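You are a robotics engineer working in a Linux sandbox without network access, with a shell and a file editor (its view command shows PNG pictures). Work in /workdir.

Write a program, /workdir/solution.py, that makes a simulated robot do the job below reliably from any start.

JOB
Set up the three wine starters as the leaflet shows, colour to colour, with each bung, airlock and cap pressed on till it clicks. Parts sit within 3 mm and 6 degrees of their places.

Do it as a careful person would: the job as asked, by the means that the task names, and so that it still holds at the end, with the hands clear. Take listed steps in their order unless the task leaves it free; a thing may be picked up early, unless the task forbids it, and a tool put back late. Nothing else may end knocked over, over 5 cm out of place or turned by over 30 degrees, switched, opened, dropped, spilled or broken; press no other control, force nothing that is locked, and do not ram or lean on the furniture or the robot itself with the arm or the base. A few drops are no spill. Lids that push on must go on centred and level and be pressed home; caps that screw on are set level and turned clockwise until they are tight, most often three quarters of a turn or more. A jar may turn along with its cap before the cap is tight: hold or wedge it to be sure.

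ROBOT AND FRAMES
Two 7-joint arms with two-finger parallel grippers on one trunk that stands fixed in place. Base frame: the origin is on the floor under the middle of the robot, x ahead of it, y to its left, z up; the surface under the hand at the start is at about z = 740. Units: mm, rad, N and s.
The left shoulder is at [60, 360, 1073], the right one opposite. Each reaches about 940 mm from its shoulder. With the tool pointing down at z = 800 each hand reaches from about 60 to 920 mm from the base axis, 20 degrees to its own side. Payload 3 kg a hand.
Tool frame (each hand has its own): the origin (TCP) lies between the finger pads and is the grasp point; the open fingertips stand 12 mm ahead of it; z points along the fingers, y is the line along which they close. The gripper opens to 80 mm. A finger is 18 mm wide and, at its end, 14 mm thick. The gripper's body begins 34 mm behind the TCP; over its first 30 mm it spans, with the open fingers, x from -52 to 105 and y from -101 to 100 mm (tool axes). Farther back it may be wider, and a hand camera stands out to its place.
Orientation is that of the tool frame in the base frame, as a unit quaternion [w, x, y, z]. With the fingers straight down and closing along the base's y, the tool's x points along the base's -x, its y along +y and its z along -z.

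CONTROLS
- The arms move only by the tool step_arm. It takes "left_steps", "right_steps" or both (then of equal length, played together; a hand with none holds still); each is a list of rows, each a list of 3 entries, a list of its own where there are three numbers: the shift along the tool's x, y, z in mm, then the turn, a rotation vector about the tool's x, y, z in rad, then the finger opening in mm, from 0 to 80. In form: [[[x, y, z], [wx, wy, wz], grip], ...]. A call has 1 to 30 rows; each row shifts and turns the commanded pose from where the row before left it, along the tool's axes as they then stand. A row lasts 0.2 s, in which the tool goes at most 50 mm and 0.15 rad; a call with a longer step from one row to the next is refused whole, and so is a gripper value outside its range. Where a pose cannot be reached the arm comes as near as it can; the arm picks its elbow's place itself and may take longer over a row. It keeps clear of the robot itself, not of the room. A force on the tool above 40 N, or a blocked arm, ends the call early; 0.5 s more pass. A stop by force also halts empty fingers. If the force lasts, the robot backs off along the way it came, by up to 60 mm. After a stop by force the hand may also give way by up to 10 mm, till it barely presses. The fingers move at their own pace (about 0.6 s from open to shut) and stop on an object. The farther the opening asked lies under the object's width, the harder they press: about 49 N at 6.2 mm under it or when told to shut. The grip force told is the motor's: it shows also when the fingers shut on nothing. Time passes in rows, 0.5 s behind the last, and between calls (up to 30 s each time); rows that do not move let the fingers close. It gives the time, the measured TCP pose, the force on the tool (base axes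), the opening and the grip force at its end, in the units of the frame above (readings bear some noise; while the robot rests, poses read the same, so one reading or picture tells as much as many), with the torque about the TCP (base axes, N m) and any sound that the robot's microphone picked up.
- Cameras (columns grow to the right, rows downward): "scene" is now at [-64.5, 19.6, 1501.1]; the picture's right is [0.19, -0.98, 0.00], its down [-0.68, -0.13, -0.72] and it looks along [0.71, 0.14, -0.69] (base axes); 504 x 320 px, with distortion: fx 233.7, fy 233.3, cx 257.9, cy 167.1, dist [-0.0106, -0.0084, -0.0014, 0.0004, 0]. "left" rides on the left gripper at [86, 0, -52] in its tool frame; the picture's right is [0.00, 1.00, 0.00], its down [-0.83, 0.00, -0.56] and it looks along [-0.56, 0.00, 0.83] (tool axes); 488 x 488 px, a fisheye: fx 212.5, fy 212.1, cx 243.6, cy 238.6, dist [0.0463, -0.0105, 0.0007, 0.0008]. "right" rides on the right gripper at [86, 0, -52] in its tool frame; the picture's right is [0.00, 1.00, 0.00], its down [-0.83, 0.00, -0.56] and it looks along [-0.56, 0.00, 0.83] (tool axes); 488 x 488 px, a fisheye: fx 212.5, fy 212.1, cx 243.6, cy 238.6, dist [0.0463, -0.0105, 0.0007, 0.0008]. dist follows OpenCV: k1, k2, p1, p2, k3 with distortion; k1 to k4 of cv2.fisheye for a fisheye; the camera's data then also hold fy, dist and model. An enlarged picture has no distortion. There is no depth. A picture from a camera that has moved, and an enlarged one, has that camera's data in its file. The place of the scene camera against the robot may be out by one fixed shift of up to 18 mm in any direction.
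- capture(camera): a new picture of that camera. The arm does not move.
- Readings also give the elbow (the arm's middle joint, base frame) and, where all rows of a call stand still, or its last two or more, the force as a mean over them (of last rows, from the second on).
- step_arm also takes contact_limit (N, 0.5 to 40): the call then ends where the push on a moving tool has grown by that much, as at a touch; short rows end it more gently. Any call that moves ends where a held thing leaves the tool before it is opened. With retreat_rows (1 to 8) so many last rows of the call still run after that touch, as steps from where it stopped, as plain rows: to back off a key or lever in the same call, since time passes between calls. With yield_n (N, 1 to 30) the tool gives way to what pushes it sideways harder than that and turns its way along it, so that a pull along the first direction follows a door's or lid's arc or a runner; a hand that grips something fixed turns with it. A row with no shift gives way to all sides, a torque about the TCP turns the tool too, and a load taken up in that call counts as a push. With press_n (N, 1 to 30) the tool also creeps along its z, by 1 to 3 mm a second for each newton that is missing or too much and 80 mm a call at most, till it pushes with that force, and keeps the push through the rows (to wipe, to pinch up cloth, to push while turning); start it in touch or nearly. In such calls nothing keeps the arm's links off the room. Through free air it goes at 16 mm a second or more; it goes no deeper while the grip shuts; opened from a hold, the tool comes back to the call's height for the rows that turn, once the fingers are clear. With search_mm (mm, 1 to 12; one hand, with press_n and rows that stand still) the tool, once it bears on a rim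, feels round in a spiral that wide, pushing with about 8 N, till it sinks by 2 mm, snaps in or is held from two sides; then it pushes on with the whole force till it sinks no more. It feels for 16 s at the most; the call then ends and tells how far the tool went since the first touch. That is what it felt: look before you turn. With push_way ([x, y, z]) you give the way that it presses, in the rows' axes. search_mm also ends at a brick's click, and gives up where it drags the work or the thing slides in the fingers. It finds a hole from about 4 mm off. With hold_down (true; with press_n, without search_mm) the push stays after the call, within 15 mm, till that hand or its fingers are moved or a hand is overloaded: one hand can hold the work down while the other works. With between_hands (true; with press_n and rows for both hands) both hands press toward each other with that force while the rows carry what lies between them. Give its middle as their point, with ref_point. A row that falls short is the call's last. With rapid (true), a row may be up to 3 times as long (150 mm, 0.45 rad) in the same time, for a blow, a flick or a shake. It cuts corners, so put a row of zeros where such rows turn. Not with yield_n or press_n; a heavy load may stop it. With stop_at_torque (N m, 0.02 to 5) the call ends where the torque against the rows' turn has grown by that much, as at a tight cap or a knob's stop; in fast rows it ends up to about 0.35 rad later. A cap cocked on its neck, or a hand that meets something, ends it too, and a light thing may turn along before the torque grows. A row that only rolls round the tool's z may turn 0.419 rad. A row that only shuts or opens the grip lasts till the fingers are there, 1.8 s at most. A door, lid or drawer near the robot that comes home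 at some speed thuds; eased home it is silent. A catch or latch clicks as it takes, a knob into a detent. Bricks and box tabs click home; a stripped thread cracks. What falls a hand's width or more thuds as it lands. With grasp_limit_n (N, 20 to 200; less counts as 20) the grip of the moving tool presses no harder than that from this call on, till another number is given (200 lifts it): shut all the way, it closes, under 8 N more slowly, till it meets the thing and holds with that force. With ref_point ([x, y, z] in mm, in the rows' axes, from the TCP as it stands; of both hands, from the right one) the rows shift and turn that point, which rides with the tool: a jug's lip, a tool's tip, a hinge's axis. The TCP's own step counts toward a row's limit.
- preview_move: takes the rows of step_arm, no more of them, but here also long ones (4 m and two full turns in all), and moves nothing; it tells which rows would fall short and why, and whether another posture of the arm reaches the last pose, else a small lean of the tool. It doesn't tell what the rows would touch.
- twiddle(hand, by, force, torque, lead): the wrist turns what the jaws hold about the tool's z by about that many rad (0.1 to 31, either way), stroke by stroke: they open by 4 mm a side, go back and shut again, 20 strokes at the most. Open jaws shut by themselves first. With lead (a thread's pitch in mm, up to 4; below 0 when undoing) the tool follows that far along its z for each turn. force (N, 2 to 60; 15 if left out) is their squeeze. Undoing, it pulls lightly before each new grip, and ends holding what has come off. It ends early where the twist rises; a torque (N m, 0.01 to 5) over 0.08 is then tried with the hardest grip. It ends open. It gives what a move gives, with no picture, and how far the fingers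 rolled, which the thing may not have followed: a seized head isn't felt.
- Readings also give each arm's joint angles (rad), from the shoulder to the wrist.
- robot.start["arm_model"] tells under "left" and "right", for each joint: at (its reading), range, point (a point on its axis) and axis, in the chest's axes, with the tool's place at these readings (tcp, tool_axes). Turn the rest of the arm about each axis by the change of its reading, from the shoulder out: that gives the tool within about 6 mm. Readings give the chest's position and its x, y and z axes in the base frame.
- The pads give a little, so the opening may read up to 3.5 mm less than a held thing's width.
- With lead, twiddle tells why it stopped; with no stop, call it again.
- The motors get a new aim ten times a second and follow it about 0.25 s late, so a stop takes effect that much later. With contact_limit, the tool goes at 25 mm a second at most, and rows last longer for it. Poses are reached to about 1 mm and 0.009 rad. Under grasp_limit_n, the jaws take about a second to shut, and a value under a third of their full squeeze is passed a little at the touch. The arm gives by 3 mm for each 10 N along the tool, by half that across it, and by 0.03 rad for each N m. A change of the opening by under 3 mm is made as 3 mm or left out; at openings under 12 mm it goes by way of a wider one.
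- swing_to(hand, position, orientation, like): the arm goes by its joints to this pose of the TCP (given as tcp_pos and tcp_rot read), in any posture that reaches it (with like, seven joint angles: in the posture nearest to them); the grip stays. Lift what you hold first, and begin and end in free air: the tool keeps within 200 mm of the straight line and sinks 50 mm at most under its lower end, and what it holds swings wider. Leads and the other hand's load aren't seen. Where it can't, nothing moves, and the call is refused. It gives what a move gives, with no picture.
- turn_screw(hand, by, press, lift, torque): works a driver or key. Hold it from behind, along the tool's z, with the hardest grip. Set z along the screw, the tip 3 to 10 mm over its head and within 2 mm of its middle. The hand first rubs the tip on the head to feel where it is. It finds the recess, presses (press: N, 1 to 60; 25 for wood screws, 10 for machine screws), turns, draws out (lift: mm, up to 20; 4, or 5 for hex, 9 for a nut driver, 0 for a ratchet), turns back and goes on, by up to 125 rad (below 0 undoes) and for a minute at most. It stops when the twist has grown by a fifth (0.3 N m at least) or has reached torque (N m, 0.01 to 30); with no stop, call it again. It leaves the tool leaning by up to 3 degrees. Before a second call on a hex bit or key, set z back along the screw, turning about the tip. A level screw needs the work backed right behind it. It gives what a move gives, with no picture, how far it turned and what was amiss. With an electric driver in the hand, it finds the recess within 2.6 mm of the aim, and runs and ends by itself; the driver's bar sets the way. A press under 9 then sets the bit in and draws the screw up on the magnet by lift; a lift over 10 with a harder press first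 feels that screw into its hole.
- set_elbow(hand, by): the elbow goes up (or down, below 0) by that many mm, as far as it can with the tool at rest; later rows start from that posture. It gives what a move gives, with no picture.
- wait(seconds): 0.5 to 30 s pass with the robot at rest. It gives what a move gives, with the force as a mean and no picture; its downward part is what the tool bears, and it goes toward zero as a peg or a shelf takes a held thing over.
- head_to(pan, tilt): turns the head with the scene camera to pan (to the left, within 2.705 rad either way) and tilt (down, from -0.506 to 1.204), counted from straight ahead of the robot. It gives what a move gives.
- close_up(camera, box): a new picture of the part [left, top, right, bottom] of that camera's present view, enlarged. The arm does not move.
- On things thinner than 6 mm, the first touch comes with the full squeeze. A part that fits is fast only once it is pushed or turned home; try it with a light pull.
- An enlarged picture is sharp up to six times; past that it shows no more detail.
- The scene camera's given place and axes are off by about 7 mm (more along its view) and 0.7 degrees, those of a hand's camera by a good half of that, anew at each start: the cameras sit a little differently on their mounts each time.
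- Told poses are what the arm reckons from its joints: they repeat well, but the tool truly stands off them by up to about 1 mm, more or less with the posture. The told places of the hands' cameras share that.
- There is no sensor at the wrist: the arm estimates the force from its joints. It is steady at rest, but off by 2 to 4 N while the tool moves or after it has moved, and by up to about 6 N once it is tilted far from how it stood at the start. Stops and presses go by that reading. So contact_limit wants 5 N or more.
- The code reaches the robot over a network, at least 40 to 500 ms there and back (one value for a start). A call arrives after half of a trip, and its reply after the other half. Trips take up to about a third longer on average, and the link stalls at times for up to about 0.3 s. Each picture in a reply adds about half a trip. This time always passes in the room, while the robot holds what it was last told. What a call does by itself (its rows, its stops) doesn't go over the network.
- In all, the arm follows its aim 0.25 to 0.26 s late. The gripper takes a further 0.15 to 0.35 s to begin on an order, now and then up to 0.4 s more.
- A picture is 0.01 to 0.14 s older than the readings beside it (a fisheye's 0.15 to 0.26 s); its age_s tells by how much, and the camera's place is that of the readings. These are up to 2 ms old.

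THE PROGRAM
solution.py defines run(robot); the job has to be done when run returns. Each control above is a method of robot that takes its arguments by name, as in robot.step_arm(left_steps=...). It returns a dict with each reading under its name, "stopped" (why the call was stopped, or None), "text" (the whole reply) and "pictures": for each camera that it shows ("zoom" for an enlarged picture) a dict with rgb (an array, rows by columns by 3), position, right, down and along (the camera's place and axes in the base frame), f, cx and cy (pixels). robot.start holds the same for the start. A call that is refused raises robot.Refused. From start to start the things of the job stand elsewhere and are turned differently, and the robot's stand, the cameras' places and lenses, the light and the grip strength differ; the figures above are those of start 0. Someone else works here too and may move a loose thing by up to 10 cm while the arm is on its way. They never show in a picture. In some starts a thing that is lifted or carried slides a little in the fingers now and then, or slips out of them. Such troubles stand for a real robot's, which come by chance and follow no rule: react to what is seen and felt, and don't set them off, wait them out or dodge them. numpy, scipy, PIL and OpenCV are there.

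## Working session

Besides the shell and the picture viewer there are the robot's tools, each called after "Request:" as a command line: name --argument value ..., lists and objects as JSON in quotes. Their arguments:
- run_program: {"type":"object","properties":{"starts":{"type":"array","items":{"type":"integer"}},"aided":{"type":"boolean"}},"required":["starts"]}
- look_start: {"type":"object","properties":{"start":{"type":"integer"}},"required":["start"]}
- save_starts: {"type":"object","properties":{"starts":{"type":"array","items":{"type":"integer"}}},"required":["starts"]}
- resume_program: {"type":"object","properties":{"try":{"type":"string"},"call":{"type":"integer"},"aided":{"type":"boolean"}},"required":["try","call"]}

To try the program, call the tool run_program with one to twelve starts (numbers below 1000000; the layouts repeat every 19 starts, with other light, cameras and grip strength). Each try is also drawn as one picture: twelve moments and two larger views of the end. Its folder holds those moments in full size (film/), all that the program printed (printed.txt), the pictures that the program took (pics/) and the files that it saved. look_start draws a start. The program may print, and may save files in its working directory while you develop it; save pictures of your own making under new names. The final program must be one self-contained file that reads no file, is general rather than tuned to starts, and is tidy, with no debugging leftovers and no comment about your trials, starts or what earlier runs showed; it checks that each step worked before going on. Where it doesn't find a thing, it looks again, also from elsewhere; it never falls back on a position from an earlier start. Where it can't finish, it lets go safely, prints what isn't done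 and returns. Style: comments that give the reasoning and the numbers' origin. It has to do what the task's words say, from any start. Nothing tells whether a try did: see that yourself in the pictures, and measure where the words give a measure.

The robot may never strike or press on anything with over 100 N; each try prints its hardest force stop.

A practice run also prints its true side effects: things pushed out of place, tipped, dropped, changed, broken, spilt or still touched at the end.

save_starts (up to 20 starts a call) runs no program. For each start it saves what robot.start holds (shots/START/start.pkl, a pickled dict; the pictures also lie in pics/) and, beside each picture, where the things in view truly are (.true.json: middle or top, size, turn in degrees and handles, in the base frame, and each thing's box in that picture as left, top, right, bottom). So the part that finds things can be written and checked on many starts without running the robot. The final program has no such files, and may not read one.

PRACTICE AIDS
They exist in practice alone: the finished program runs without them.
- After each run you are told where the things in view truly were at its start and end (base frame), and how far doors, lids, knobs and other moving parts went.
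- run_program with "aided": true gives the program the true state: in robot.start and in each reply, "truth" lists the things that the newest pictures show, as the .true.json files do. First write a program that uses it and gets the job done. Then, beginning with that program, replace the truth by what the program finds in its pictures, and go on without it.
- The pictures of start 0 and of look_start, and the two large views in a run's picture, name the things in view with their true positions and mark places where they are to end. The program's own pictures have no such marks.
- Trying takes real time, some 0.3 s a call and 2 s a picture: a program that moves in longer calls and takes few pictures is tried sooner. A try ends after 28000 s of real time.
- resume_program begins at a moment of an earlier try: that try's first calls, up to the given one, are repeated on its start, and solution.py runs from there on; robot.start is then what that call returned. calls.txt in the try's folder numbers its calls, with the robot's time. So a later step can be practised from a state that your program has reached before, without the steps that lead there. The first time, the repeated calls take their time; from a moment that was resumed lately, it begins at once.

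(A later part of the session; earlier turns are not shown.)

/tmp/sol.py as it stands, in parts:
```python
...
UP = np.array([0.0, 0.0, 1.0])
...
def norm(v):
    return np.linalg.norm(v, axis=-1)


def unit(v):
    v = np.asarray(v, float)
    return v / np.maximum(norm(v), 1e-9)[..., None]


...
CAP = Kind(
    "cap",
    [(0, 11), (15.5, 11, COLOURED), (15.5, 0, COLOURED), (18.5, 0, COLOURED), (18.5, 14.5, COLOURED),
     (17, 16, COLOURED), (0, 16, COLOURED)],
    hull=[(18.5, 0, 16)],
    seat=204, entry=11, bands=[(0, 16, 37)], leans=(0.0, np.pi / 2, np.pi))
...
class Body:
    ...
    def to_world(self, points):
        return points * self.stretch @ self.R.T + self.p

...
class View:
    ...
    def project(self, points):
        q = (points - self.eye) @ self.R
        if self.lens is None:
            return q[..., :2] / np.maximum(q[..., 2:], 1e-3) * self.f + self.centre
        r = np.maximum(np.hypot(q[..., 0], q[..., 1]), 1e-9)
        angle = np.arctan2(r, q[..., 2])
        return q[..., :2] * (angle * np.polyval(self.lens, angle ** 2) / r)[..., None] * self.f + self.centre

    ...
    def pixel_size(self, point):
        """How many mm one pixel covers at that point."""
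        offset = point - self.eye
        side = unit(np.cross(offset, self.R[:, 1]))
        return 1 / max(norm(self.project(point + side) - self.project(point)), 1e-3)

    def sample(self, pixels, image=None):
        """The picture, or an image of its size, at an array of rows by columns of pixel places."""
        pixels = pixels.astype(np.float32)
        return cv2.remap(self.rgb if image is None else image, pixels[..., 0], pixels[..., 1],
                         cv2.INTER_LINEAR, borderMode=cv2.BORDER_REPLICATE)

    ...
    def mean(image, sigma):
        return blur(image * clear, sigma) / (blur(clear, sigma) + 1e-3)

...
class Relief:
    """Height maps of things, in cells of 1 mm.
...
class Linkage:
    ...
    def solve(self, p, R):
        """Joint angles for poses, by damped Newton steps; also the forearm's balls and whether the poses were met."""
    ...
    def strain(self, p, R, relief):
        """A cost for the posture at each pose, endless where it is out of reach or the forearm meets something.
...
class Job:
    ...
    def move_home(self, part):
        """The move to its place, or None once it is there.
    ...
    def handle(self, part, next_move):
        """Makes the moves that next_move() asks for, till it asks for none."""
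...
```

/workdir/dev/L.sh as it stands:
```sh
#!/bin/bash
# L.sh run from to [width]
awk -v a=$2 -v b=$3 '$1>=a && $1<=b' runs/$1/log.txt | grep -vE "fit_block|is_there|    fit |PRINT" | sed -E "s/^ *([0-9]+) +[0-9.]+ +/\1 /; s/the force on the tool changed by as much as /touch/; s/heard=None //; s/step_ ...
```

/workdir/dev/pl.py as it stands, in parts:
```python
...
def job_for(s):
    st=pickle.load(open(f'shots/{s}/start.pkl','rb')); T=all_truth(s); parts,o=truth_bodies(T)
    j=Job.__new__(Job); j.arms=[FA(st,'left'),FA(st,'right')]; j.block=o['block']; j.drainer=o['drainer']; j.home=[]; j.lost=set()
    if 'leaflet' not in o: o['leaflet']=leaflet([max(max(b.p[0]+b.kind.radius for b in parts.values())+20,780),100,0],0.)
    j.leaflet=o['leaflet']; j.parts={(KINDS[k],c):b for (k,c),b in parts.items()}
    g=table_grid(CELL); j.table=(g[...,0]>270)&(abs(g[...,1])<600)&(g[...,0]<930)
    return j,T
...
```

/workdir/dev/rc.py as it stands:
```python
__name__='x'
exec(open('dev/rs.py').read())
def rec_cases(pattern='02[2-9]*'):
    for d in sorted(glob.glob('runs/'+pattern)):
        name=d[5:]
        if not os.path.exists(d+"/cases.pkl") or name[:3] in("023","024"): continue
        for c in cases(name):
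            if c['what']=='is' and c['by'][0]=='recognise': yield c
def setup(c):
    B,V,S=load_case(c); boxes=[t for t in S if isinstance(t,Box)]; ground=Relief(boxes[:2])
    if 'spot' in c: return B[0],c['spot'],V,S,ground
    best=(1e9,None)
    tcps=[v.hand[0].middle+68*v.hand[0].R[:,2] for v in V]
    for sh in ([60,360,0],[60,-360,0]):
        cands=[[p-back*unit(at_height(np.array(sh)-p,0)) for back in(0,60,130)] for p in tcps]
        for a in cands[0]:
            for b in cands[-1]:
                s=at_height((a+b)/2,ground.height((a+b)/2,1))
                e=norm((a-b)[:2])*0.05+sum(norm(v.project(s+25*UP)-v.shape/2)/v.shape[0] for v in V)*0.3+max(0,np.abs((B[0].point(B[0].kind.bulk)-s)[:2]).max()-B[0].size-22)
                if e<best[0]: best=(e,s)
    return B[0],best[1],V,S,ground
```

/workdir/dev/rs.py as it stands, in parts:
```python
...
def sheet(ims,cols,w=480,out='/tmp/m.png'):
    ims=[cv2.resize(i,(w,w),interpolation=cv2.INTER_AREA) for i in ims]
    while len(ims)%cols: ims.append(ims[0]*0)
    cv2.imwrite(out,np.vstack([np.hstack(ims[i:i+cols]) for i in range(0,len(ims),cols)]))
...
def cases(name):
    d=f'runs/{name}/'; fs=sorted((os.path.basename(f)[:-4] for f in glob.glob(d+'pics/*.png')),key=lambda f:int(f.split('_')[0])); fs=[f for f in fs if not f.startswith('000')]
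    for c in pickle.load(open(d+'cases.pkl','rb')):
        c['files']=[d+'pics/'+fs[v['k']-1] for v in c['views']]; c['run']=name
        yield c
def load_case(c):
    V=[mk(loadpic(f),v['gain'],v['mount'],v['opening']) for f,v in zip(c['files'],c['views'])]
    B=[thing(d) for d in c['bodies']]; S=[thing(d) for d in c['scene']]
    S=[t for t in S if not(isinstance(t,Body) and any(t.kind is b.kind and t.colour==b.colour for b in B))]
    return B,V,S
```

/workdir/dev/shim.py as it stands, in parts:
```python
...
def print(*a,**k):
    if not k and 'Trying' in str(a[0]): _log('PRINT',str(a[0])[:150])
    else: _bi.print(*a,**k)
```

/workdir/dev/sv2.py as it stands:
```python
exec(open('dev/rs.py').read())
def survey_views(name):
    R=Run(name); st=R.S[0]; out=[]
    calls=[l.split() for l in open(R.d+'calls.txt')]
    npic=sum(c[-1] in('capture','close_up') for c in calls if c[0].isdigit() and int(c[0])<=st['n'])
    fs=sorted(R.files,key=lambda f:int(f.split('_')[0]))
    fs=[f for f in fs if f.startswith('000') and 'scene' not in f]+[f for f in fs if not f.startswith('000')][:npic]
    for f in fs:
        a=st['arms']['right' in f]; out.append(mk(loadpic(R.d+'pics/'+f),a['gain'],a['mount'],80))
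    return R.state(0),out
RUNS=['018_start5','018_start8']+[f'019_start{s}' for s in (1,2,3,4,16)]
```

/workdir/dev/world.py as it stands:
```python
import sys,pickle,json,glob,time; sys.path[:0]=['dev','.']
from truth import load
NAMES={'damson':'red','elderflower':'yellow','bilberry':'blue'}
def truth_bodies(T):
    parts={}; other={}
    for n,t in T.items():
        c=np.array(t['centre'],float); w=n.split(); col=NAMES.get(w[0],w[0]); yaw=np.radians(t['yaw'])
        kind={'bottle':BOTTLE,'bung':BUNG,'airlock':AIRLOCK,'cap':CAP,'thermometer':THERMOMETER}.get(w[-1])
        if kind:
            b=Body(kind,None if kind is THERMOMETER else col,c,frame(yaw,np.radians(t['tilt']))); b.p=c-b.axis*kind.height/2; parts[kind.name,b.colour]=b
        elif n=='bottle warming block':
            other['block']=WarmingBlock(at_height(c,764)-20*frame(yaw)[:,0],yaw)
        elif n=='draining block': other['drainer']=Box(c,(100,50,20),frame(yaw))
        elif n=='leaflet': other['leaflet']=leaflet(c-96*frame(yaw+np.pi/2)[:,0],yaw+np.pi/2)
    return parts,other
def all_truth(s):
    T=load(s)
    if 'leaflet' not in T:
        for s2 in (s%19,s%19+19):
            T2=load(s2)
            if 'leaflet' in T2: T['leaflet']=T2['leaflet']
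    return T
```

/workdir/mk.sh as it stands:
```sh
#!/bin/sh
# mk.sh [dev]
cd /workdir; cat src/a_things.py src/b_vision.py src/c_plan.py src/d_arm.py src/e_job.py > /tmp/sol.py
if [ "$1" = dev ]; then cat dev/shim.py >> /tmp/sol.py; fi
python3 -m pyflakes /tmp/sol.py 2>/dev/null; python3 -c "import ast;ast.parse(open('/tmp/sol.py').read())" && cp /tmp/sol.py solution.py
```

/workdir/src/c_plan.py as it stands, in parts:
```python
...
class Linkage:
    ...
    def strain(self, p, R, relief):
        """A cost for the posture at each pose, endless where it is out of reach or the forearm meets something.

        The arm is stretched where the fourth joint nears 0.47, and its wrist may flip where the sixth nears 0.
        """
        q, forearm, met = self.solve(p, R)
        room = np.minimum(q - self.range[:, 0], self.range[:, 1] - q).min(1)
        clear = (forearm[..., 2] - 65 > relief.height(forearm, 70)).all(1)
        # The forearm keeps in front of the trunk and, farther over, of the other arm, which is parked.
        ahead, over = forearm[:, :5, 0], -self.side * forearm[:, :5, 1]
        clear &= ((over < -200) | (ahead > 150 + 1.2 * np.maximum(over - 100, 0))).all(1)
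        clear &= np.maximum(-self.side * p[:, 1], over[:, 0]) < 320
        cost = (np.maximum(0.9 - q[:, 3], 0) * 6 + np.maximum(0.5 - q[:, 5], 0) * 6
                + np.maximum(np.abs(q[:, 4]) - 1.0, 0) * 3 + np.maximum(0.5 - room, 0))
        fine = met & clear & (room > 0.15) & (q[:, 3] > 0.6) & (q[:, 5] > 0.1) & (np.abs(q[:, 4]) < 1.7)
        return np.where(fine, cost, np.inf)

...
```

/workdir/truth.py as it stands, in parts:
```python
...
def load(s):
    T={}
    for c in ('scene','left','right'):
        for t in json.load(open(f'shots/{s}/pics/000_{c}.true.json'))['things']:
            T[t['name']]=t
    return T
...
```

```bash
cd /workdir && cat > /tmp/p2.py <<'E'
__name__='x'
exec(open('dev/pl.py').read())
import re,collections
O=pickle.load(open('runs/028_start0/prev.pkl','rb')); j,T=job_for(0); L=j.arms[1].linkage
print(collections.Counter(re.sub(r'[-\d.]+','#',o[3])[:130] for o in O).most_common(8))
P=np.array([o[0] for o in O]); R=np.array([o[1] for o in O]); ok=np.array(['every row' in o[3] for o in O])
q,f,met=L.solve(P,R); mine=np.isfinite(L.strain(P,R,Relief([])))
print('ok&mine',(ok&mine).sum(),'ok&!mine',(ok&~mine).sum(),'!ok&mine',(~ok&mine).sum(),'neither',(~ok&~mine).sum())
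import matplotlib
E
python3 /tmp/p2.py 2>&1 | cut -c1-1200
```

```text
[('every row is in reach', 492), ('right hand would fall short: row # (row #: the arm would meet the other arm; short by # mm and # rad; no clear posture reaches the', 2), ('right hand would fall short: row #, # (row #: the arm would meet the other arm; short by # mm and # rad; another posture of the ar', 2), ('right hand would fall short: row # (row #: the arm would meet the other arm; short by # mm and # rad; another posture of the arm r', 1), ('right hand would fall short: row #, #, # (row #: the arm would meet the other arm; short by # mm and # rad; no clear posture reach', 1), ('right hand would fall short: row #, #, #, #, #, #, #, # (row #: joint #, # at its end (# is at the shoulder); short by # mm and # ', 1), ('right hand would fall short: row #, #, #, #, #, #, #, #, #, #, # (row #: joint # at its end (# is at the shoulder); short by # mm ', 1)]
ok&mine 290 ok&!mine 202 !ok&mine 1 neither 7
Traceback (most recent call last):
  File "/tmp/p2.py", line 9, in <module>
    import matplotlib
ModuleNotFoundError: No module named 'matplotlib'
```

```bash
cd /workdir && grep -h "out of reach, approached" runs/025*/log.txt | sed -E 's/.*(left|right) hand out of reach, approached as far as the arm can:/\1/' | cut -c1-150; sed -i '/import matplotlib/d' /tmp/p2.py; cat >> /tmp/p2.py <<'E'
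for i in np.flatnonzero(~ok): print(P[i].round(),'z',R[i][:,2].round(2),'wrist',f[i,0].round(),'ball2',f[i,2].round(),'q',q[i].round(1),O[i][3].split('(')[1][:52])
over=f[:,:5,1].max(1); ahead=f[:,:5,0].min(1)
for a0 in range(0,220,30):
    print(a0,' '.join('%d/%d'%((m:=(ahead>=a0)&(ahead<a0+30)&(over>=o0)&(over<o0+60)).dot(~ok*1),m.sum()) for o0 in range(-180,420,60)))
E
python3 /tmp/p2.py 2>&1 | tail -16 | cut -c1-250
```

```text
[264. 223. 930.] z [ 0.49  0.47 -0.74] wrist [ 237.   83. 1104.] ball2 [ 220.   28. 1057.] q [ 1.2  0.3  0.   2.2 -1.6  0.3  2. ] row 12: the arm would meet the other arm; short by 2
[308. 230. 930.] z [ 0.59 -0.43 -0.68] wrist [ 180.  242. 1114.] ball2 [ 119.  224. 1073.] q [ 1.4  0.6  0.   1.6 -0.7  1.4 -0.8] row 15: the arm would meet the other arm; short by 3
[250. 100. 930.] z [ 0.42 -0.48 -0.77] wrist [ 161.  124. 1135.] ball2 [  93.  109. 1107.] q [ 1.4  0.3  0.   2.1 -0.6  1.3 -0.6] row 13: the arm would meet the other arm; short by 3
[265. 253. 830.] z [ 0.1  -0.49 -0.86] wrist [ 226.  279. 1050.] ball2 [ 153.  288. 1036.] q [ 1.3  0.9  0.   1.3 -0.2  1.4 -3.5] row 20: the arm would meet the other arm; short by 2
[251. 249. 930.] z [ 0.51 -0.62 -0.6 ] wrist [ 126.  309. 1107.] ball2 [  64.  295. 1068.] q [ 1.5  0.9  0.   1.2 -0.6  1.8 -0.7] row 13: the arm would meet the other arm; short by 1
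[268. 166. 930.] z [ 0.05 -0.69 -0.72] wrist [ 235.  246. 1138.] ball2 [ 162.  257. 1122.] q [ 1.3  0.7  0.   1.5 -0.2  1.7 -3.5] row 21: the arm would meet the other arm; short by 4
[ 253.   21. 1030.] z [ 0.08 -0.77 -0.64] wrist [ 212.  124. 1226.] ball2 [ 140.  133. 1206.] q [ 1.3  0.2  0.   2.  -0.3  1.8 -3.5] row 15: joint 5, 6 at its end 
[260. -62. 830.] z [-0.05 -0.82 -0.57] wrist [ 252.   61. 1019.] ball2 [ 178.   72. 1008.] q [ 1.1  0.5  0.   2.2 -0.3  1.4 -3.3] row 13: joint 6 at its end 
0 0/0 0/0 0/0 0/0 0/0 0/0 0/0 0/0 0/0 0/0
30 0/0 0/0 0/0 0/0 0/0 0/0 0/0 0/0 0/0 0/0
60 0/5 0/0 0/0 0/0 0/0 0/1 0/0 0/0 1/1 0/0
90 0/18 0/11 0/3 0/3 0/2 1/2 0/0 1/1 0/0 0/0
120 0/19 0/24 0/12 0/13 0/7 1/6 0/2 1/3 0/0 0/0
150 0/13 0/25 0/18 0/19 1/26 0/19 0/8 1/2 0/0 0/0
180 0/28 0/24 0/24 0/18 1/27 0/14 0/12 0/3 0/2 0/0
210 0/4 0/5 0/4 0/9 0/14 0/7 0/5 0/1 0/0 0/0
```

```bash
cd /workdir && grep -H "_tcp_pos" runs/025*/log.txt | sed -E 's/^runs.025_start([0-9]+).log.txt: *([0-9]+).*\} /\1 \2 /' | cut -c1-260 | sed -E 's/, tilt: [^]]*\]//' | head -20
```

```text
44 374 
47 156 
47 157 
47 169 
48 98 
48 99 
48 100 
48 101 
48 102 
48 103 
48 104 
48 105 
48 106 
48 107 
48 108 
48 109 
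48 110 
48 111 
48 112 
48 113 
```

```bash
cd /workdir && grep -H "_tcp_pos" runs/025*/log.txt | sed -E 's/^runs.025_start([0-9]+).log.txt: *([0-9]+)/\1 \2/' | python3 -c "
import sys,re
last=None
for l in sys.stdin:
    a=l.split()[:2]; d=eval(l[l.index('{'):l.index('}')+1]); rest=l[l.index('}')+1:].strip()
    side='left' if any(k.startswith('left joints') for k in d) else 'right'
    if last==(a[0],[round(v,-1) for v in d[side+'_tcp_pos']]): continue
    last=(a[0],[round(v,-1) for v in d[side+'_tcp_pos']])
    o='right' if side=='left' else 'left'
    print(*a,side,d[side+'_tcp_pos'],d[side+'_joint angles'],'other',[round(v) for v in d[o+'_tcp_pos']],rest[-60:])
" | cut -c1-230
```

```text
44 374 left [462.4, -232.1, 911.1] [1.009, 0.604, 0.021, 1.689, -0.62, 0.707, -1.672] other [400, -500, 1080] , tilt: [0.199, 0.819]
47 156 left [580.5, -202.9, 947.6] [1.211, 1.278, -0.6, 0.564, -0.265, 1.611, -1.293] other [401, -500, 1080] , tilt: [0.12, 0.82]
47 169 right [655.6, 78.9, 1170.7] [0.707, 0.85, -0.216, 0.529, 0.169, 1.77, 0.572] other [400, 500, 1080] , tilt: [0.12, 0.82]
48 98 right [307.9, 238.8, 919.2] [0.686, 1.094, 1.049, 1.185, -1.037, 1.906, -0.202] other [399, 500, 1080] , tilt: [0.101, 0.894]
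48 99 right [308.5, 238.6, 1024.2] [0.738, 0.976, 1.052, 1.054, -0.97, 2.054, -0.291] other [400, 500, 1080] , tilt: [0.101, 0.894]
50 99 left [311.7, -287.5, 894.9] [1.159, 0.792, 0.255, 1.384, -0.785, 1.325, -0.901] other [400, -500, 1080] , tilt: [0.175, 0.881]
50 100 left [311.5, -287.9, 896.0] [1.162, 0.792, 0.251, 1.382, -0.791, 1.328, -0.897] other [400, -500, 1080] , tilt: [0.175, 0.881]
50 174 left [584.8, -77.2, 947.6] [0.934, 1.232, -0.276, 0.473, -0.286, 2.035, -0.819] other [400, -500, 1080] , tilt: [0.175, 0.881]
50 176 left [582.4, -75.9, 972.1] [0.949, 1.211, -0.335, 0.461, -0.246, 2.068, -0.84] other [400, -500, 1080] , tilt: [0.175, 0.881]
50 178 left [581.0, -73.6, 995.4] [0.955, 1.218, -0.403, 0.396, -0.194, 2.117, -0.876] other [400, -500, 1080] , tilt: [0.175, 0.881]
52 39 left [667.4, -83.4, 899.4] [0.878, 1.271, -0.3, 0.536, -0.302, 1.651, -0.88] other [400, -500, 1080] , tilt: [0.119, 0.784]
55 409 right [295.9, 67.3, 993.8] [0.654, 0.264, 0.752, 2.107, -0.929, 1.587, -0.628] other [400, 500, 1080] , tilt: [0.134, 0.901]
```

```bash
cd /workdir && python3 - <<'E'
s=open('src/c_plan.py').read()
a="clear &= ((over < -200) | (ahead > 150 + 1.2 * np.maximum(over - 100, 0))).all(1)"
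assert a in s
s=s.replace(a,"clear &= (ahead > np.maximum(80, 30 + 1.2 * over)).all(1)")
open('src/c_plan.py','w').write(s)
E
python3 /tmp/p2.py | sed -n 2p; (python3 dev/pl.py 0 1 5 9  > /tmp/o1.txt 2>&1 & python3 dev/pl.py 13 15 17 10 > /tmp/o2.txt 2>&1; wait); cat /tmp/o1.txt /tmp/o2.txt
```

```text
ok&mine 371 ok&!mine 121 !ok&mine 1 neither 7
0 y:l0.3 b:l0.0 r:l0.1 y:l1.1 r:l1.7 b:l0.1 b:l0.1 r:l0.1 y:l0.0 y:l0.0 b:l0.1 r:l0.6 T:r13.0>r2.8>r1.1 47
1 r:l0.3 y:l0.0 b:l0.0 y:l0.8 r:r3.4 b:r0.4 y:r0.1 r:r0.1 b:r0.0 y:r0.0 r:r0.0 b:l0.3 T:l7.6>l2.1 43
5 r:l0.3 y:l0.0 b:l0.0 y:r1.2 r:l1.8 b:l0.1 y:l0.1 r:l0.1 b:l0.0 r:l0.0 b:l0.0 y:l0.1 T:r9.3>l2.9 41
9 r:l0.3 b:l0.0 y:l0.4 y:l0.7 r:r1.6 b:r0.7 y:r0.1 b:r0.1 r:r0.0 y:r0.0 r:l0.4 b:l0.1 T:l5.3>l3.2 41
13 r:l0.3 y:l0.0 b:l0.0 y:l0.9 r:r1.6 b:l0.7 b:l0.1 r:l0.2 y:r0.3 y:r0.0 b:r0.0 r:l0.3 T:l5.6>r3.2 42
15 r:l0.3 y:l0.0 b:l0.0 y:l0.8 r:r4.6 b:l1.3 b:l0.1 r:l0.1 y:r0.4 r:r0.0 b:r0.0 y:l0.3 T:r3.5>r1.0 40
17 r:r0.3 y:l0.3 b:l0.1 y:l1.1 r:r3.0 b:r0.3 y:r0.1 r:r0.1 b:r0.0 r:l0.3 y:l0.1 b:l0.5 T:l8.8>l4.3 38
10 r:l0.3 b:l0.0 y:l1.1 y:l0.9 r:r3.5 b:r0.6 y:r0.1 r:r0.1 b:r0.0 r:l0.4 b:l0.4 y:l1.5 T:r5.2>r1.8 36
```

```bash
cd /workdir && dev/L.sh 025_start52 275 300 150; python3 - <<'E'
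import pickle
S=pickle.load(open('/workdir/runs/025_start52/states.pkl','rb'))
print([(i,s['n'],s['what']) for i,s in enumerate(S) if 270<s['n']<300])
E
cat > /tmp/x1.py <<'E'
def _do(job):
    p=job.parts[CAP,'blue']; job.lost.add(p); job.handle(p,lambda:job.move_home(p))
Job.do=_do
E
```

```text
275 [lim=None] stop=None heard=thud F=[-1.6, -0.1, -0.8] z=863.1 w=46.6
276 DROPPED blue cap {name: blue airlock cap, centre: [559.0, 209.0, 748.0], size: [37.0, 36.0, 16.0], yaw: -153.0, tilt: 180, foot_top_z: [740.0, 756
280 swing right from [0.035, 0.393, 0.939, 1.682, -0.332, 1.239, -1.223] to [0.834, 0.253, 0.005, 1.691, -0.005, 1.199, -1.431]
287 located blue cap [558.8 210.  748. ] lean 180.0 err [-0.2  1.   0. ] tilt 180 age 0 cpu 2
287 plan blue cap  inf cpu 2.7
287 plan red cap  0.32 left slant -5 h 14.7 w 37 spins [  0. 210.] to [525. -13. 944.] 0.0 cpu 0.4
290 swing right from [0.593, -0.871, -0.824, 2.539, -0.618, 1.333, 0.145] to [-0.384, -0.569, -0.007, 2.583, -0.005, 1.126, -0.391]
300 taken [845.2 394.9 748. ] lean 0.0 err [-2.8 -0.1 -0. ] tilt 0 age 0 w 35.6
[(44, 272, 'taken'), (45, 287, 'located'), (46, 287, 'plan blue cap'), (47, 287, 'failed'), (48, 287, 'plan red cap')]
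```

```bash
cd /workdir && python3 mkr.py 025_start52 45 /tmp/x1.py
```

```text
resume at call 287 located
```

Request:
resume_program --try "025_start52" --call 287 --aided true

```text
start 52: the program ran to its end; ended at 1452 s after 610 calls; force stops 0; side effects: none; picture: runs/029_start52/film.png
truly, at the start (base frame, mm): bottle warming block middle [530.0, -117.0, 770.0], turned -87.0 degrees; damson starter bottle middle [668.0, 231.0, 800.0], turned -162.0 degrees; elderflower starter bottle middle [528.0, 512.0, 800.0], turned 88.0 degrees; bilberry starter bottle middle [766.0, 185.0, 800.0], turned -147.0 degrees; dial thermometer middle [609.0, -317.0, 758.0], turned -69.0 degrees; red bung middle [693.0, -138.0, 779.0], turned -63.0 degrees; red airlock middle [719.0, -66.0, 799.0], turned -63.0 degrees; red airlock cap middle [847.0, 394.0, 748.0], turned 130.0 degrees; yellow bung middle [646.0, -45.0, 779.0], turned -63.0 degrees; yellow airlock middle [743.0, -112.0, 799.0], turned -63.0 degrees; yellow airlock cap middle [601.0, 357.0, 748.0], turned -128.0 degrees; blue bung middle [669.0, -91.0, 779.0], turned -63.0 degrees; blue airlock middle [696.0, -20.0, 799.0], turned -63.0 degrees; blue airlock cap middle [572.0, 209.0, 748.0], turned -25.0 degrees; draining block middle [706.0, -102.0, 760.0], turned -63.0 degrees
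truly, at the end (base frame, mm): bottle warming block middle [530.0, -117.0, 770.0], turned -87.0 degrees; damson starter bottle middle [524.0, -13.0, 824.0], turned -163.0 degrees; elderflower starter bottle middle [529.0, -98.0, 824.0], turned 88.0 degrees; bilberry starter bottle middle [533.0, -183.0, 824.0], turned -147.0 degrees; dial thermometer middle [609.0, -317.0, 758.0], turned -69.0 degrees; red bung middle [524.0, -13.0, 884.0], turned 76.0 degrees; red airlock middle [524.0, -13.0, 916.0], turned -114.0 degrees; red airlock cap middle [847.0, 394.0, 748.0], turned 130.0 degrees; yellow bung middle [529.0, -98.0, 884.0], turned -22.0 degrees; yellow airlock middle [529.0, -98.0, 916.0], turned -13.0 degrees; yellow airlock cap middle [601.0, 357.0, 748.0], turned -128.0 degrees; blue bung middle [533.0, -183.0, 884.0], turned 87.0 degrees; blue airlock middle [533.0, -183.0, 916.0], turned -114.0 degrees; blue airlock cap middle [533.0, -183.0, 952.0], turned 105.0 degrees
The three starters and the thermometer are set up.
```

```bash
cd /workdir && dev/L.sh 029_start52 0 400 165 | grep -vE "swing|lim=" | head -70
```

```text
10 recognise at [559. 210. 740.] 2 (0.7, [559. 210. 748.] lean 180.0 err [0. 1. 0.] tilt 180 age 0)
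22 recognise at [559. 210. 740.] 4 (np.float64(0.8), [558.6 209.8 748. ] lean 180.0 err [-0.4  0.8  0. ] tilt 180 age 0)
22 located blue cap [558.6 209.8 748. ] lean 180.0 err [-0.4  0.8  0. ] tilt 180 age 0 cpu 8
22 plan blue cap  10.54 left slant 155 h -0.7 w 37 spins [130. 180.] to [560. 190. 762.] 1.82 cpu 2.9
31 taken [559.1 209.  748. ] lean 180.0 err [0.1 0.  0. ] tilt 180 age 0 w 35.7
36 lowered True [554.1 193.9 760.5] lean 104.3 err [ 0.1 -0.1  0.5] tilt 104 age 0 over 1.0
38 put [553.3 193.9 759.5] lean 104.3 err [-5.7  5.9  0.5] tilt 90 age 0
46 recognise at [553. 194. 740.] 2 (0.68, [558.  188.9 758.5] lean 89.9 err [-1.   0.9 -0.5] tilt 90 age 0)
59 recognise at [558. 189. 740.] 4 (np.float64(0.74), [559.3 188.2 758.5] lean 90.7 err [ 0.3  0.2 -0.5] tilt 90 age 0)
59 located blue cap [559.3 188.2 758.5] lean 90.7 err [ 0.3  0.2 -0.5] tilt 90 age 0 cpu 8
59 plan blue cap  2.38 right slant -55 h 16.3 w 37 spins [  0. 110.] to [ 535. -183.  944.] 0.0 cpu 0.2
68 taken [560.2 188.5 758.5] lean 87.0 err [ 0.2 -0.5  0.5] tilt 90 age 0 w 35.8
77 aimed [ 533.1 -183.   982.5] lean 0.2 err [ 0.1 -0.   1.5] tilt 176 age 0  slid(tool) [ 0.8 -0.1  0.5] REL ahead -1.3 across 0.9
80 lowered False [ 534.4 -181.8  965.2] lean 0.2 err [0.4 0.2 1.2] tilt 177 age 0 over 13.2
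84 aimed [ 533.1 -180.7  982.6] lean 0.1 err [0.1 0.3 1.6] tilt 176 age 0  slid(tool) [0.9 0.  0.4] REL ahead -1.2 across 0.7
87 lowered False [ 533.6 -179.2  965.2] lean 0.2 err [-0.4  0.8  1.2] tilt 177 age 0 over 13.2
94 aimed [ 535.  -183.8  983.1] lean 0.3 err [-0.   0.2  1.1] tilt 176 age 0  slid(tool) [ 0.4 -0.1  0.1] REL ahead -0.8 across 0.8
97 lowered False [ 535.  -183.5  964.9] lean 0.2 err [0.  0.5 0.9] tilt 179 age 0 over 12.9
107 aimed [ 532.8 -179.1  983.1] lean 0.3 err [-0.2  1.9  3.1] tilt 168 age 0  slid(tool) [-0.   0.1  0.4] REL ahead 1.0 across 0.4
110 lowered False [ 533.2 -178.2  969.3] lean 0.3 err [-0.8  2.8  3.3] tilt 168 age 0 over 17.3
120 aimed [ 535.7 -186.3  982. ] lean 0.3 err [-1.3  2.7  3. ] tilt 167 age 0  slid(tool) [ 0.5 -0.6 -0.3] REL ahead 2.2 across 1.3
123 lowered False [ 536.2 -186.4  970.2] lean 0.5 err [-0.8  2.6  3.2] tilt 168 age 0 over 18.2
124 put_home TROUBLE the blue cap did not go into its place
129 lowered True [559.5 187.5 756.9] lean 86.9 err [ 2.5 -1.5 -2.1] tilt 80 age 0 over -1.6
131 put [560.2 188.5 758.5] lean 87.0 err [ 4.2 -1.5 -0.5] tilt 90 age 0
140 recognise at [560. 188. 740.] 2 (0.68, [556.7 190.6 758.5] lean 89.9 err [ 0.7  0.6 -0.5] tilt 90 age 0)
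150 recognise at [557. 191. 740.] 4 (np.float64(0.79), [556.7 190.3 758.5] lean 90.2 err [ 0.7  0.3 -0.5] tilt 90 age 0)
150 located blue cap [556.7 190.3 758.5] lean 90.2 err [ 0.7  0.3 -0.5] tilt 90 age 0 cpu 8
150 plan blue cap  2.59 left slant -50 h 16.6 w 37 spins [  0. 240.] to [ 535. -182.  944.] 0.0 cpu 0.2
159 taken [556.3 190.7 758.5] lean 85.3 err [-0.7 -0.3  0.5] tilt 90 age 0 w 35.8
171 aimed [ 536.2 -182.4  982.6] lean 0.1 err [ 1.2 -2.4  2.6] tilt 166 age 0  slid(tool) [ 0.4 -1.  -0.2] REL ahead 2.1 across 2.7
174 lowered False [ 535.3 -182.5  965.8] lean 0.2 err [ 1.3 -1.5  2.8] tilt 179 age 0 over 13.8
178 aimed [ 534.3 -183.6  982.9] lean 0.5 err [ 0.3 -1.6 -1.1] tilt 179 age 0  slid(tool) [ 0.1 -0.6 -0.2] REL ahead 2.3 across 1.6
181 lowered False [ 534.7 -183.3  962.3] lean 0.1 err [ 0.7 -1.3 -0.7] tilt 180 age 0 over 10.3
188 aimed [ 536.8 -180.7  982.8] lean 0.2 err [ 0.8 -1.7 -1.2] tilt 180 age 0  slid(tool) [-0.2 -1.3 -0.3] REL ahead 1.7 across 2.0
191 lowered False [ 536.2 -180.4  962.4] lean 0.1 err [ 0.2 -1.4 -0.6] tilt 180 age 0 over 10.4
198 aimed [ 533.7 -185.5  982.9] lean 0.1 err [-0.3 -1.5 -1.1] tilt 180 age 0  slid(tool) [ 0.2 -0.1 -0.5] REL ahead 2.5 across 1.2
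201 lowered False [ 533.  -185.5  962.5] lean 0.3 err [-0.  -1.5 -0.5] tilt 180 age 0 over 10.5
208 aimed [ 538.2 -178.8  982.6] lean 0.5 err [ 0.2 -1.8 -0.4] tilt 179 age 0  slid(tool) [ 0.6 -0.8 -0. ] REL ahead 2.4 across 1.4
211 lowered False [ 537.2 -178.7  961.9] lean 0.2 err [ 0.2 -1.7 -1.1] tilt 179 age 0 over 9.9
212 put_home TROUBLE the blue cap did not go into its place
216 lowered True [556.4 189.8 757.2] lean 85.2 err [-0.6  1.8 -1.8] tilt 95 age 0 over -1.3
218 put [556.3 190.7 758.5] lean 85.3 err [-2.7  4.7 -0.5] tilt 90 age 0
226 recognise at [556. 191. 740.] 2 (0.69, [558.5 186.2 758.5] lean 90.4 err [-0.5  0.2 -0.5] tilt 90 age 0)
239 recognise at [558. 186. 740.] 4 (np.float64(0.76), [558.7 186.3 758.5] lean 90.6 err [-0.3  0.3 -0.5] tilt 90 age 0)
239 located blue cap [558.7 186.3 758.5] lean 90.6 err [-0.3  0.3 -0.5] tilt 90 age 0 cpu 6
239 plan blue cap  2.11 right slant -55 h 16.3 w 37 spins [  0. 150.] to [ 534. -182.  944.] 0.0 cpu 0.2
248 taken [559.5 186.3 758.5] lean 86.3 err [ 0.5 -0.7 -0.5] tilt 90 age 0 w 35.7
254 aimed [ 533.5 -183.3  982.7] lean 0.1 err [-0.5 -0.3  0.7] tilt 180 age 0  slid(tool) [ 1.  -0.6  0.3] REL ahead -0.4 across 1.3
257 lowered False [ 534.8 -182.   963.6] lean 0.1 err [-0.2  0.   0.6] tilt 180 age 0 over 11.6
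261 aimed [ 531.9 -181.3  983.3] lean 0.3 err [-0.1 -0.3  0.3] tilt 179 age 0  slid(tool) [ 0.7 -0.3  0.3] REL ahead -0.6 across 1.1
264 lowered False [ 532.8 -180.8  963.3] lean 0.3 err [-0.2  0.2  0.3] tilt 180 age 0 over 11.3
271 aimed [ 536.  -183.9  982.5] lean 0.5 err [-0.   0.1 -0.5] tilt 179 age 0  slid(tool) [ 0.1  0.  -0.3] REL ahead -0.4 across 0.8
274 lowered False [ 535.9 -184.   963.3] lean 0.1 err [-0.1 -0.   0.3] tilt 180 age 0 over 11.3
281 aimed [ 530.2 -181.5  983.5] lean 0.2 err [ 0.2 -0.5  0.5] tilt 179 age 0  slid(tool) [ 0.8 -0.4  0.6] REL ahead -1.1 across 1.1
284 lowered False [ 531.2 -180.1  963.3] lean 0.2 err [ 0.2 -0.1  0.3] tilt 180 age 0 over 11.3
291 aimed [ 537.1 -185.   982.9] lean 0.2 err [ 0.1 -0.  -0.1] tilt 179 age 0  slid(tool) [ 0.6 -0.  -0.1] REL ahead -0.4 across 0.9
294 lowered False [ 538.2 -184.   963.2] lean 0.2 err [0.2 0.  0.2] tilt 180 age 0 over 11.2
295 put_home TROUBLE the blue cap did not go into its place
300 lowered True [559.8 186.9 759.4] lean 86.5 err [-0.2  0.9  0.4] tilt 94 age 0 over 0.9
302 put [559.5 186.3 758.5] lean 86.3 err [ -9.5 -10.7  -0.5] tilt 90 age 0
310 recognise at [560. 186. 740.] 2 (0.68, [569.6 198.  758.5] lean 89.5 err [ 0.6  1.  -0.5] tilt 90 age 0)
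322 recognise at [570. 198. 740.] 4 (np.float64(0.79), [569.  197.7 758.5] lean 89.5 err [ 0.   0.7 -0.5] tilt 90 age 0)
322 located blue cap [569.  197.7 758.5] lean 89.5 err [ 0.   0.7 -0.5] tilt 90 age 0 cpu 7
322 plan blue cap  2.53 right slant -55 h 16.3 w 37 spins [  0. 190.] to [ 534. -182.  944.] 0.0 cpu 0.2
333 taken [570.5 197.5 758.5] lean 88.6 err [ 0.5 -0.5 -4.5] tilt 90 age 0 w 36.3
338 aimed [ 534.8 -183.1  983.3] lean 0.4 err [-3.2 -1.1  1.3] tilt 2 age 0  slid(tool) [ 0.2 -0.3  1. ] REL ahead 4.0 across 1.0
341 lowered False [ 534.6 -182.9  963.2] lean 0.1 err [-3.4 -0.9  0.2] tilt 3 age 0 over 11.2
344 aim TROUBLE the warming block does not show where it was
344 put_home TROUBLE the warming block does not show where it was
```

```bash
cd /workdir && awk '$1>=336' runs/029_start52/log.txt | grep -vE "swing|recognise|PRINT" | sed -E "s/^ *([0-9]+) +[0-9.]+ +/\1 /" | cut -c1-130 | head -24; cat > /tmp/b6.py <<'E'
exec(open('dev/rc.py').read())
ims=[]; a = np.linspace(0, 2 * np.pi, 36); circle=np.c_[np.cos(a), np.sin(a), 0 * a]
for c in cases('029_start52'):
    if c['what']=='is' and c['by'][0]=='recognise' and len(c['views'])==4 and c['n']>30:
        c['files']=[f for f in c['files']]
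        B,V,S=load_case(c); b=B[0]; out=[]
        for v in V:
            cs=unit(v.eye-b.middle)@b.axis; z=16*(cs>0)
            sh=v.sample(v.project(b.to_world(np.multiply.outer((12.5,16.5),circle)+z*UP))).max(-1)
            out.append('cos %.2f q %.2f d %.2f'%(cs,np.quantile(sh[0],.25)/np.median(sh[1]),np.mean(np.abs(np.log(sh[0]/sh[1])))))
            im=np.clip(v.rgb[:,:,::-1],0,255).astype(np.uint8); q=v.project(b.middle).astype(int); h=int(28/v.pixel_size(b.middle))
            im=cv2.copyMakeBorder(im,h,h,h,h,0); ims.append(im[q[1]:q[1]+2*h,q[0]:q[0]+2*h])
        print(c['n'],out)
sheet(ims,8,160)
E
python3 /tmp/b6.py
```

```text
337 fit blue cap [ 0.8 97. ] moved [1.4 0.2 0.7] 2.8
337 is_there blue cap 0.61 
337 fit_block 0.79 24 moved [ 0.4 -1.9  0. ]
337 fit blue airlock [ 1. 84.] moved [1.1 0.9 0. ] 0.0
338 aimed [ 534.8 -183.1  983.3] lean 0.4 err [-3.2 -1.1  1.3] tilt 2 age 0  slid(tool) [ 0.2 -0.3  1. ] REL ahead 4.0 across 1.0
339 [step_arm lim=6.0] stop=the force on the tool changed by as much as  heard=None F=[-2.6, 2.0, -5.5] z=969.9 w=36.3
340 [step_arm lim=6.0] stop=the force on the tool changed by as much as  heard=None F=[-3.4, 1.3, -4.8] z=970.0 w=36.3
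341 [step_arm lim=10.0] stop=the force on the tool changed by as much as  heard=None F=[-3.5, 1.6, -5.3] z=969.8 w=36.3
341 lowered False [ 534.6 -182.9  963.2] lean 0.1 err [-3.4 -0.9  0.2] tilt 3 age 0 over 11.2
344 fit blue cap [ 0.72 94.  ] moved [-0.4  0.   0.2] 0.6
344 is_there blue cap 0.56 
344 fit_block 0.0 7 moved [0. 0. 0.]
344 fit_block 0.0 114 moved [0. 0. 0.]
344 aim TROUBLE the warming block does not show where it was
344 put_home TROUBLE the warming block does not show where it was
350 lowered True [570.9 198.  755.6] lean 88.6 err [-0.1  1.  -3.4] tilt 86 age 0 over -2.9
352 put [570.5 197.5 758.5] lean 88.6 err [-2.5 -3.5  0.5] tilt 90 age 0
372 located blue cap [573.4 201.2 758.5] lean 90.6 err [0.4 0.2 0.5] tilt 90 age 0 cpu 6
372 plan blue cap  3.56 left slant -45 h 16.8 w 37 spins [ 0. 20.] to [ 535. -182.  944.] 0.0 cpu 0.2
376 fit blue cap [ 0.82 94.  ] moved [-0.9  1.1  0. ] 2.9
376 is_there blue cap 0.58 
380 fit blue cap [  0.76 187.  ] moved [-0.  -0.2  0. ] 0.3
380 is_there blue cap 0.61 
381 taken [572.5 202.1 758.5] lean 87.5 err [-0.5  0.1 -0.5] tilt 90 age 0 w 36.3
59 ['cos -0.53 q 0.73 d 0.12', 'cos -0.67 q 0.73 d 0.13', 'cos 0.07 q 0.85 d 0.11', 'cos 0.06 q 0.80 d 0.07']
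150 ['cos 0.07 q 0.82 d 0.07', 'cos -0.45 q 0.76 d 0.09', 'cos -0.64 q 0.75 d 0.10', 'cos -0.74 q 0.62 d 0.08']
239 ['cos -0.52 q 0.80 d 0.09', 'cos -0.66 q 0.81 d 0.08', 'cos 0.07 q 0.84 d 0.11', 'cos 0.07 q 0.87 d 0.07']
322 ['cos -0.06 q 0.96 d 0.05', 'cos 0.45 q 0.73 d 0.10', 'cos 0.65 q 0.76 d 0.10', 'cos 0.75 q 0.77 d 0.07']
372 ['cos 0.23 q 0.52 d 0.51', 'cos -0.45 q 0.74 d 0.06', 'cos -0.66 q 0.69 d 0.10', 'cos -0.75 q 0.59 d 0.08']
455 ['cos -0.43 q 0.78 d 0.07', 'cos -0.67 q 0.63 d 0.11', 'cos 0.07 q 0.85 d 0.12', 'cos 0.24 q 0.48 d 0.55']
552 ['cos -0.44 q 0.74 d 0.09', 'cos -0.65 q 0.72 d 0.08', 'cos -0.18 q 0.90 d 0.05', 'cos 0.22 q 0.47 d 0.49']
586 ['cos 0.03 q 0.97 d 0.09', 'cos -0.49 q 0.59 d 0.32', 'cos -0.64 q 0.40 d 0.69', 'cos -0.76 q 0.39 d 0.64']
```

View /tmp/m.png

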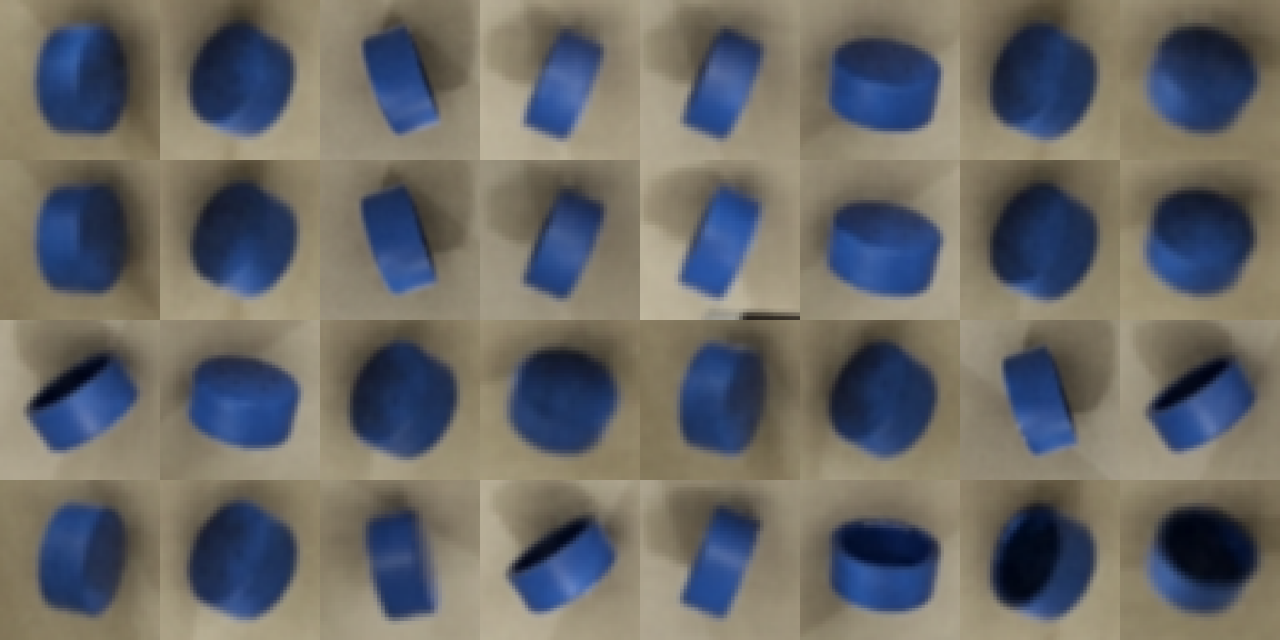

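```bash
cd /workdir && ls runs/029_start52/pics | head -8 | tr '\n' ' '; echo; cat runs/025*/log.txt runs/029*/log.txt | grep fit_block | awk '{b=int($5/50)*50; if(b>400)b=400; n[b]++; if($4<0.4)l[b]++} END{for(k in n)print k,n[k],l[k]+0}' | sort -n | tr '\n' '|'; sed -i "s/fs=\[f for f in fs if not f.startswith('000')\]/fs=[f for f in fs if not f.startswith('000')]; first=next(i for i,f in enumerate(fs) if 'zoom' in f)/" dev/rs.py; python3 - <<'E'
s=open('/workdir/dev/rs.py').read()
s=s.replace("""    for c in pickle.load(open(d+'cases.pkl','rb')):
        c['files']=[d+'pics/'+fs[v['k']-1] for v in c['views']]""","""    C=pickle.load(open(d+'cases.pkl','rb')); off=first-(min(v['k'] for c in C for v in c['views'])-1)
    for c in C:
        c['files']=[d+'pics/'+fs[v['k']-1+off] for v in c['views']]""")
open('/workdir/dev/rs.py','w').write(s)
E
cat > /tmp/b6.py <<'E'
exec(open('dev/rc.py').read())
a = np.linspace(0, 2 * np.pi, 36); circle=np.c_[np.cos(a), np.sin(a), 0 * a]
for d in sorted(glob.glob('runs/025*'))+['runs/029_start52']:
  for c in cases(d[5:]):
    if c['what']=='is' and c['by'][0]=='recognise' and c['bodies'][0][0]=='cap' and (len(c['views'])==4 or '025' in d):
        B,V,S=load_case(c); b=B[0]; out=[]
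        if norm(b.middle-c['truth']['centre'])>3: continue
        for v in V:
            cs=unit(v.eye-b.middle)@b.axis; z=16*(cs>0)
            sh=v.sample(v.project(b.to_world(np.multiply.outer((13,16.5),circle)+z*UP))).max(-1)
            out.append('%.2f:%.2f'%(cs,np.mean(np.abs(np.log(sh[0]/sh[1])))))
        print(c['truth']['tilt'],*out,end=' | ')
E
python3 /tmp/b6.py
```

```text
325_zoom.json 325_zoom.png 326_left.json 326_left.png 327_right.json 327_right.png 330_right.json 330_right.png 
0 5 1|50 17 0|100 53 1|150 45 0|200 79 0|250 34 0|300 16 0|350 5 0|400 38 0|0 0.75:0.03 0.75:0.03 | 0 0.73:0.05 0.74:0.02 | 0 0.75:0.08 0.77:0.02 | 180 0.75:0.30 0.77:0.31 | 180 0.69:0.27 0.79:0.36 | 180 0.75:0.34 0.76:0.31 | 180 0.75:0.34 0.76:0.30 | 180 0.75:0.30 0.76:0.32 | 180 0.75:0.30 0.76:0.29 | 180 0.75:0.33 0.77:0.28 | 180 0.75:0.33 0.76:0.32 | 180 -0.76:0.55 -0.77:0.54 | 0 0.81:0.09 0.77:0.07 | 0 0.76:0.12 0.75:0.03 | 180 -0.77:0.62 -0.77:0.46 -0.76:0.32 -0.75:0.24 | 90 0.01:0.02 0.02:0.13 -0.54:0.11 -0.67:0.12 | 90 0.49:0.01 0.48:0.01 0.08:0.07 -0.46:0.11 | 90 0.47:0.00 0.48:0.00 -0.52:0.10 -0.66:0.14 | 90 -0.54:0.00 -0.56:0.00 -0.07:0.09 0.46:0.13 | 90 0.57:0.00 0.57:0.00 0.24:0.17 -0.46:0.13 | 90 0.22:0.05 0.21:0.03 -0.44:0.09 -0.67:0.16 | 90 0.44:0.00 0.45:0.00 -0.45:0.12 -0.65:0.10 | 90 0.64:0.04 0.81:0.22 0.03:0.07 -0.50:0.23 | 
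```

```bash
cd /workdir && python3 - <<'E'
s=open('/workdir/dev/rs.py').read()
s=s.replace("fs=[f for f in fs if not f.startswith('000')]; first=next(i for i,f in enumerate(fs) if 'zoom' in f)","fs=[f for f in fs if f[:4]!=fs[0][:4]]")
s=s.replace("off=first-(min(v['k'] for c in C for v in c['views'])-1)","off=0")
open('/workdir/dev/rs.py','w').write(s)
E
python3 /tmp/b6.py | tr '|' '\n' | tail -10
```

```text
 180 -0.76:0.72 -0.75:0.60 -0.76:0.63 -0.66:0.39 
 90 -0.53:0.16 -0.67:0.16 0.07:0.15 0.06:0.10 
 90 0.07:0.21 -0.45:0.10 -0.64:0.12 -0.74:0.16 
 90 -0.52:0.18 -0.66:0.12 0.07:0.23 0.07:0.20 
 90 -0.06:0.15 0.45:0.10 0.65:0.13 0.75:0.15 
 90 0.23:0.41 -0.45:0.12 -0.66:0.14 -0.75:0.15 
 90 -0.43:0.10 -0.67:0.13 0.07:0.24 0.24:0.28 
 90 -0.44:0.14 -0.65:0.13 -0.18:0.07 0.22:0.33 
 90 0.03:0.05 -0.49:0.33 -0.64:0.56 -0.76:0.74 
 
```

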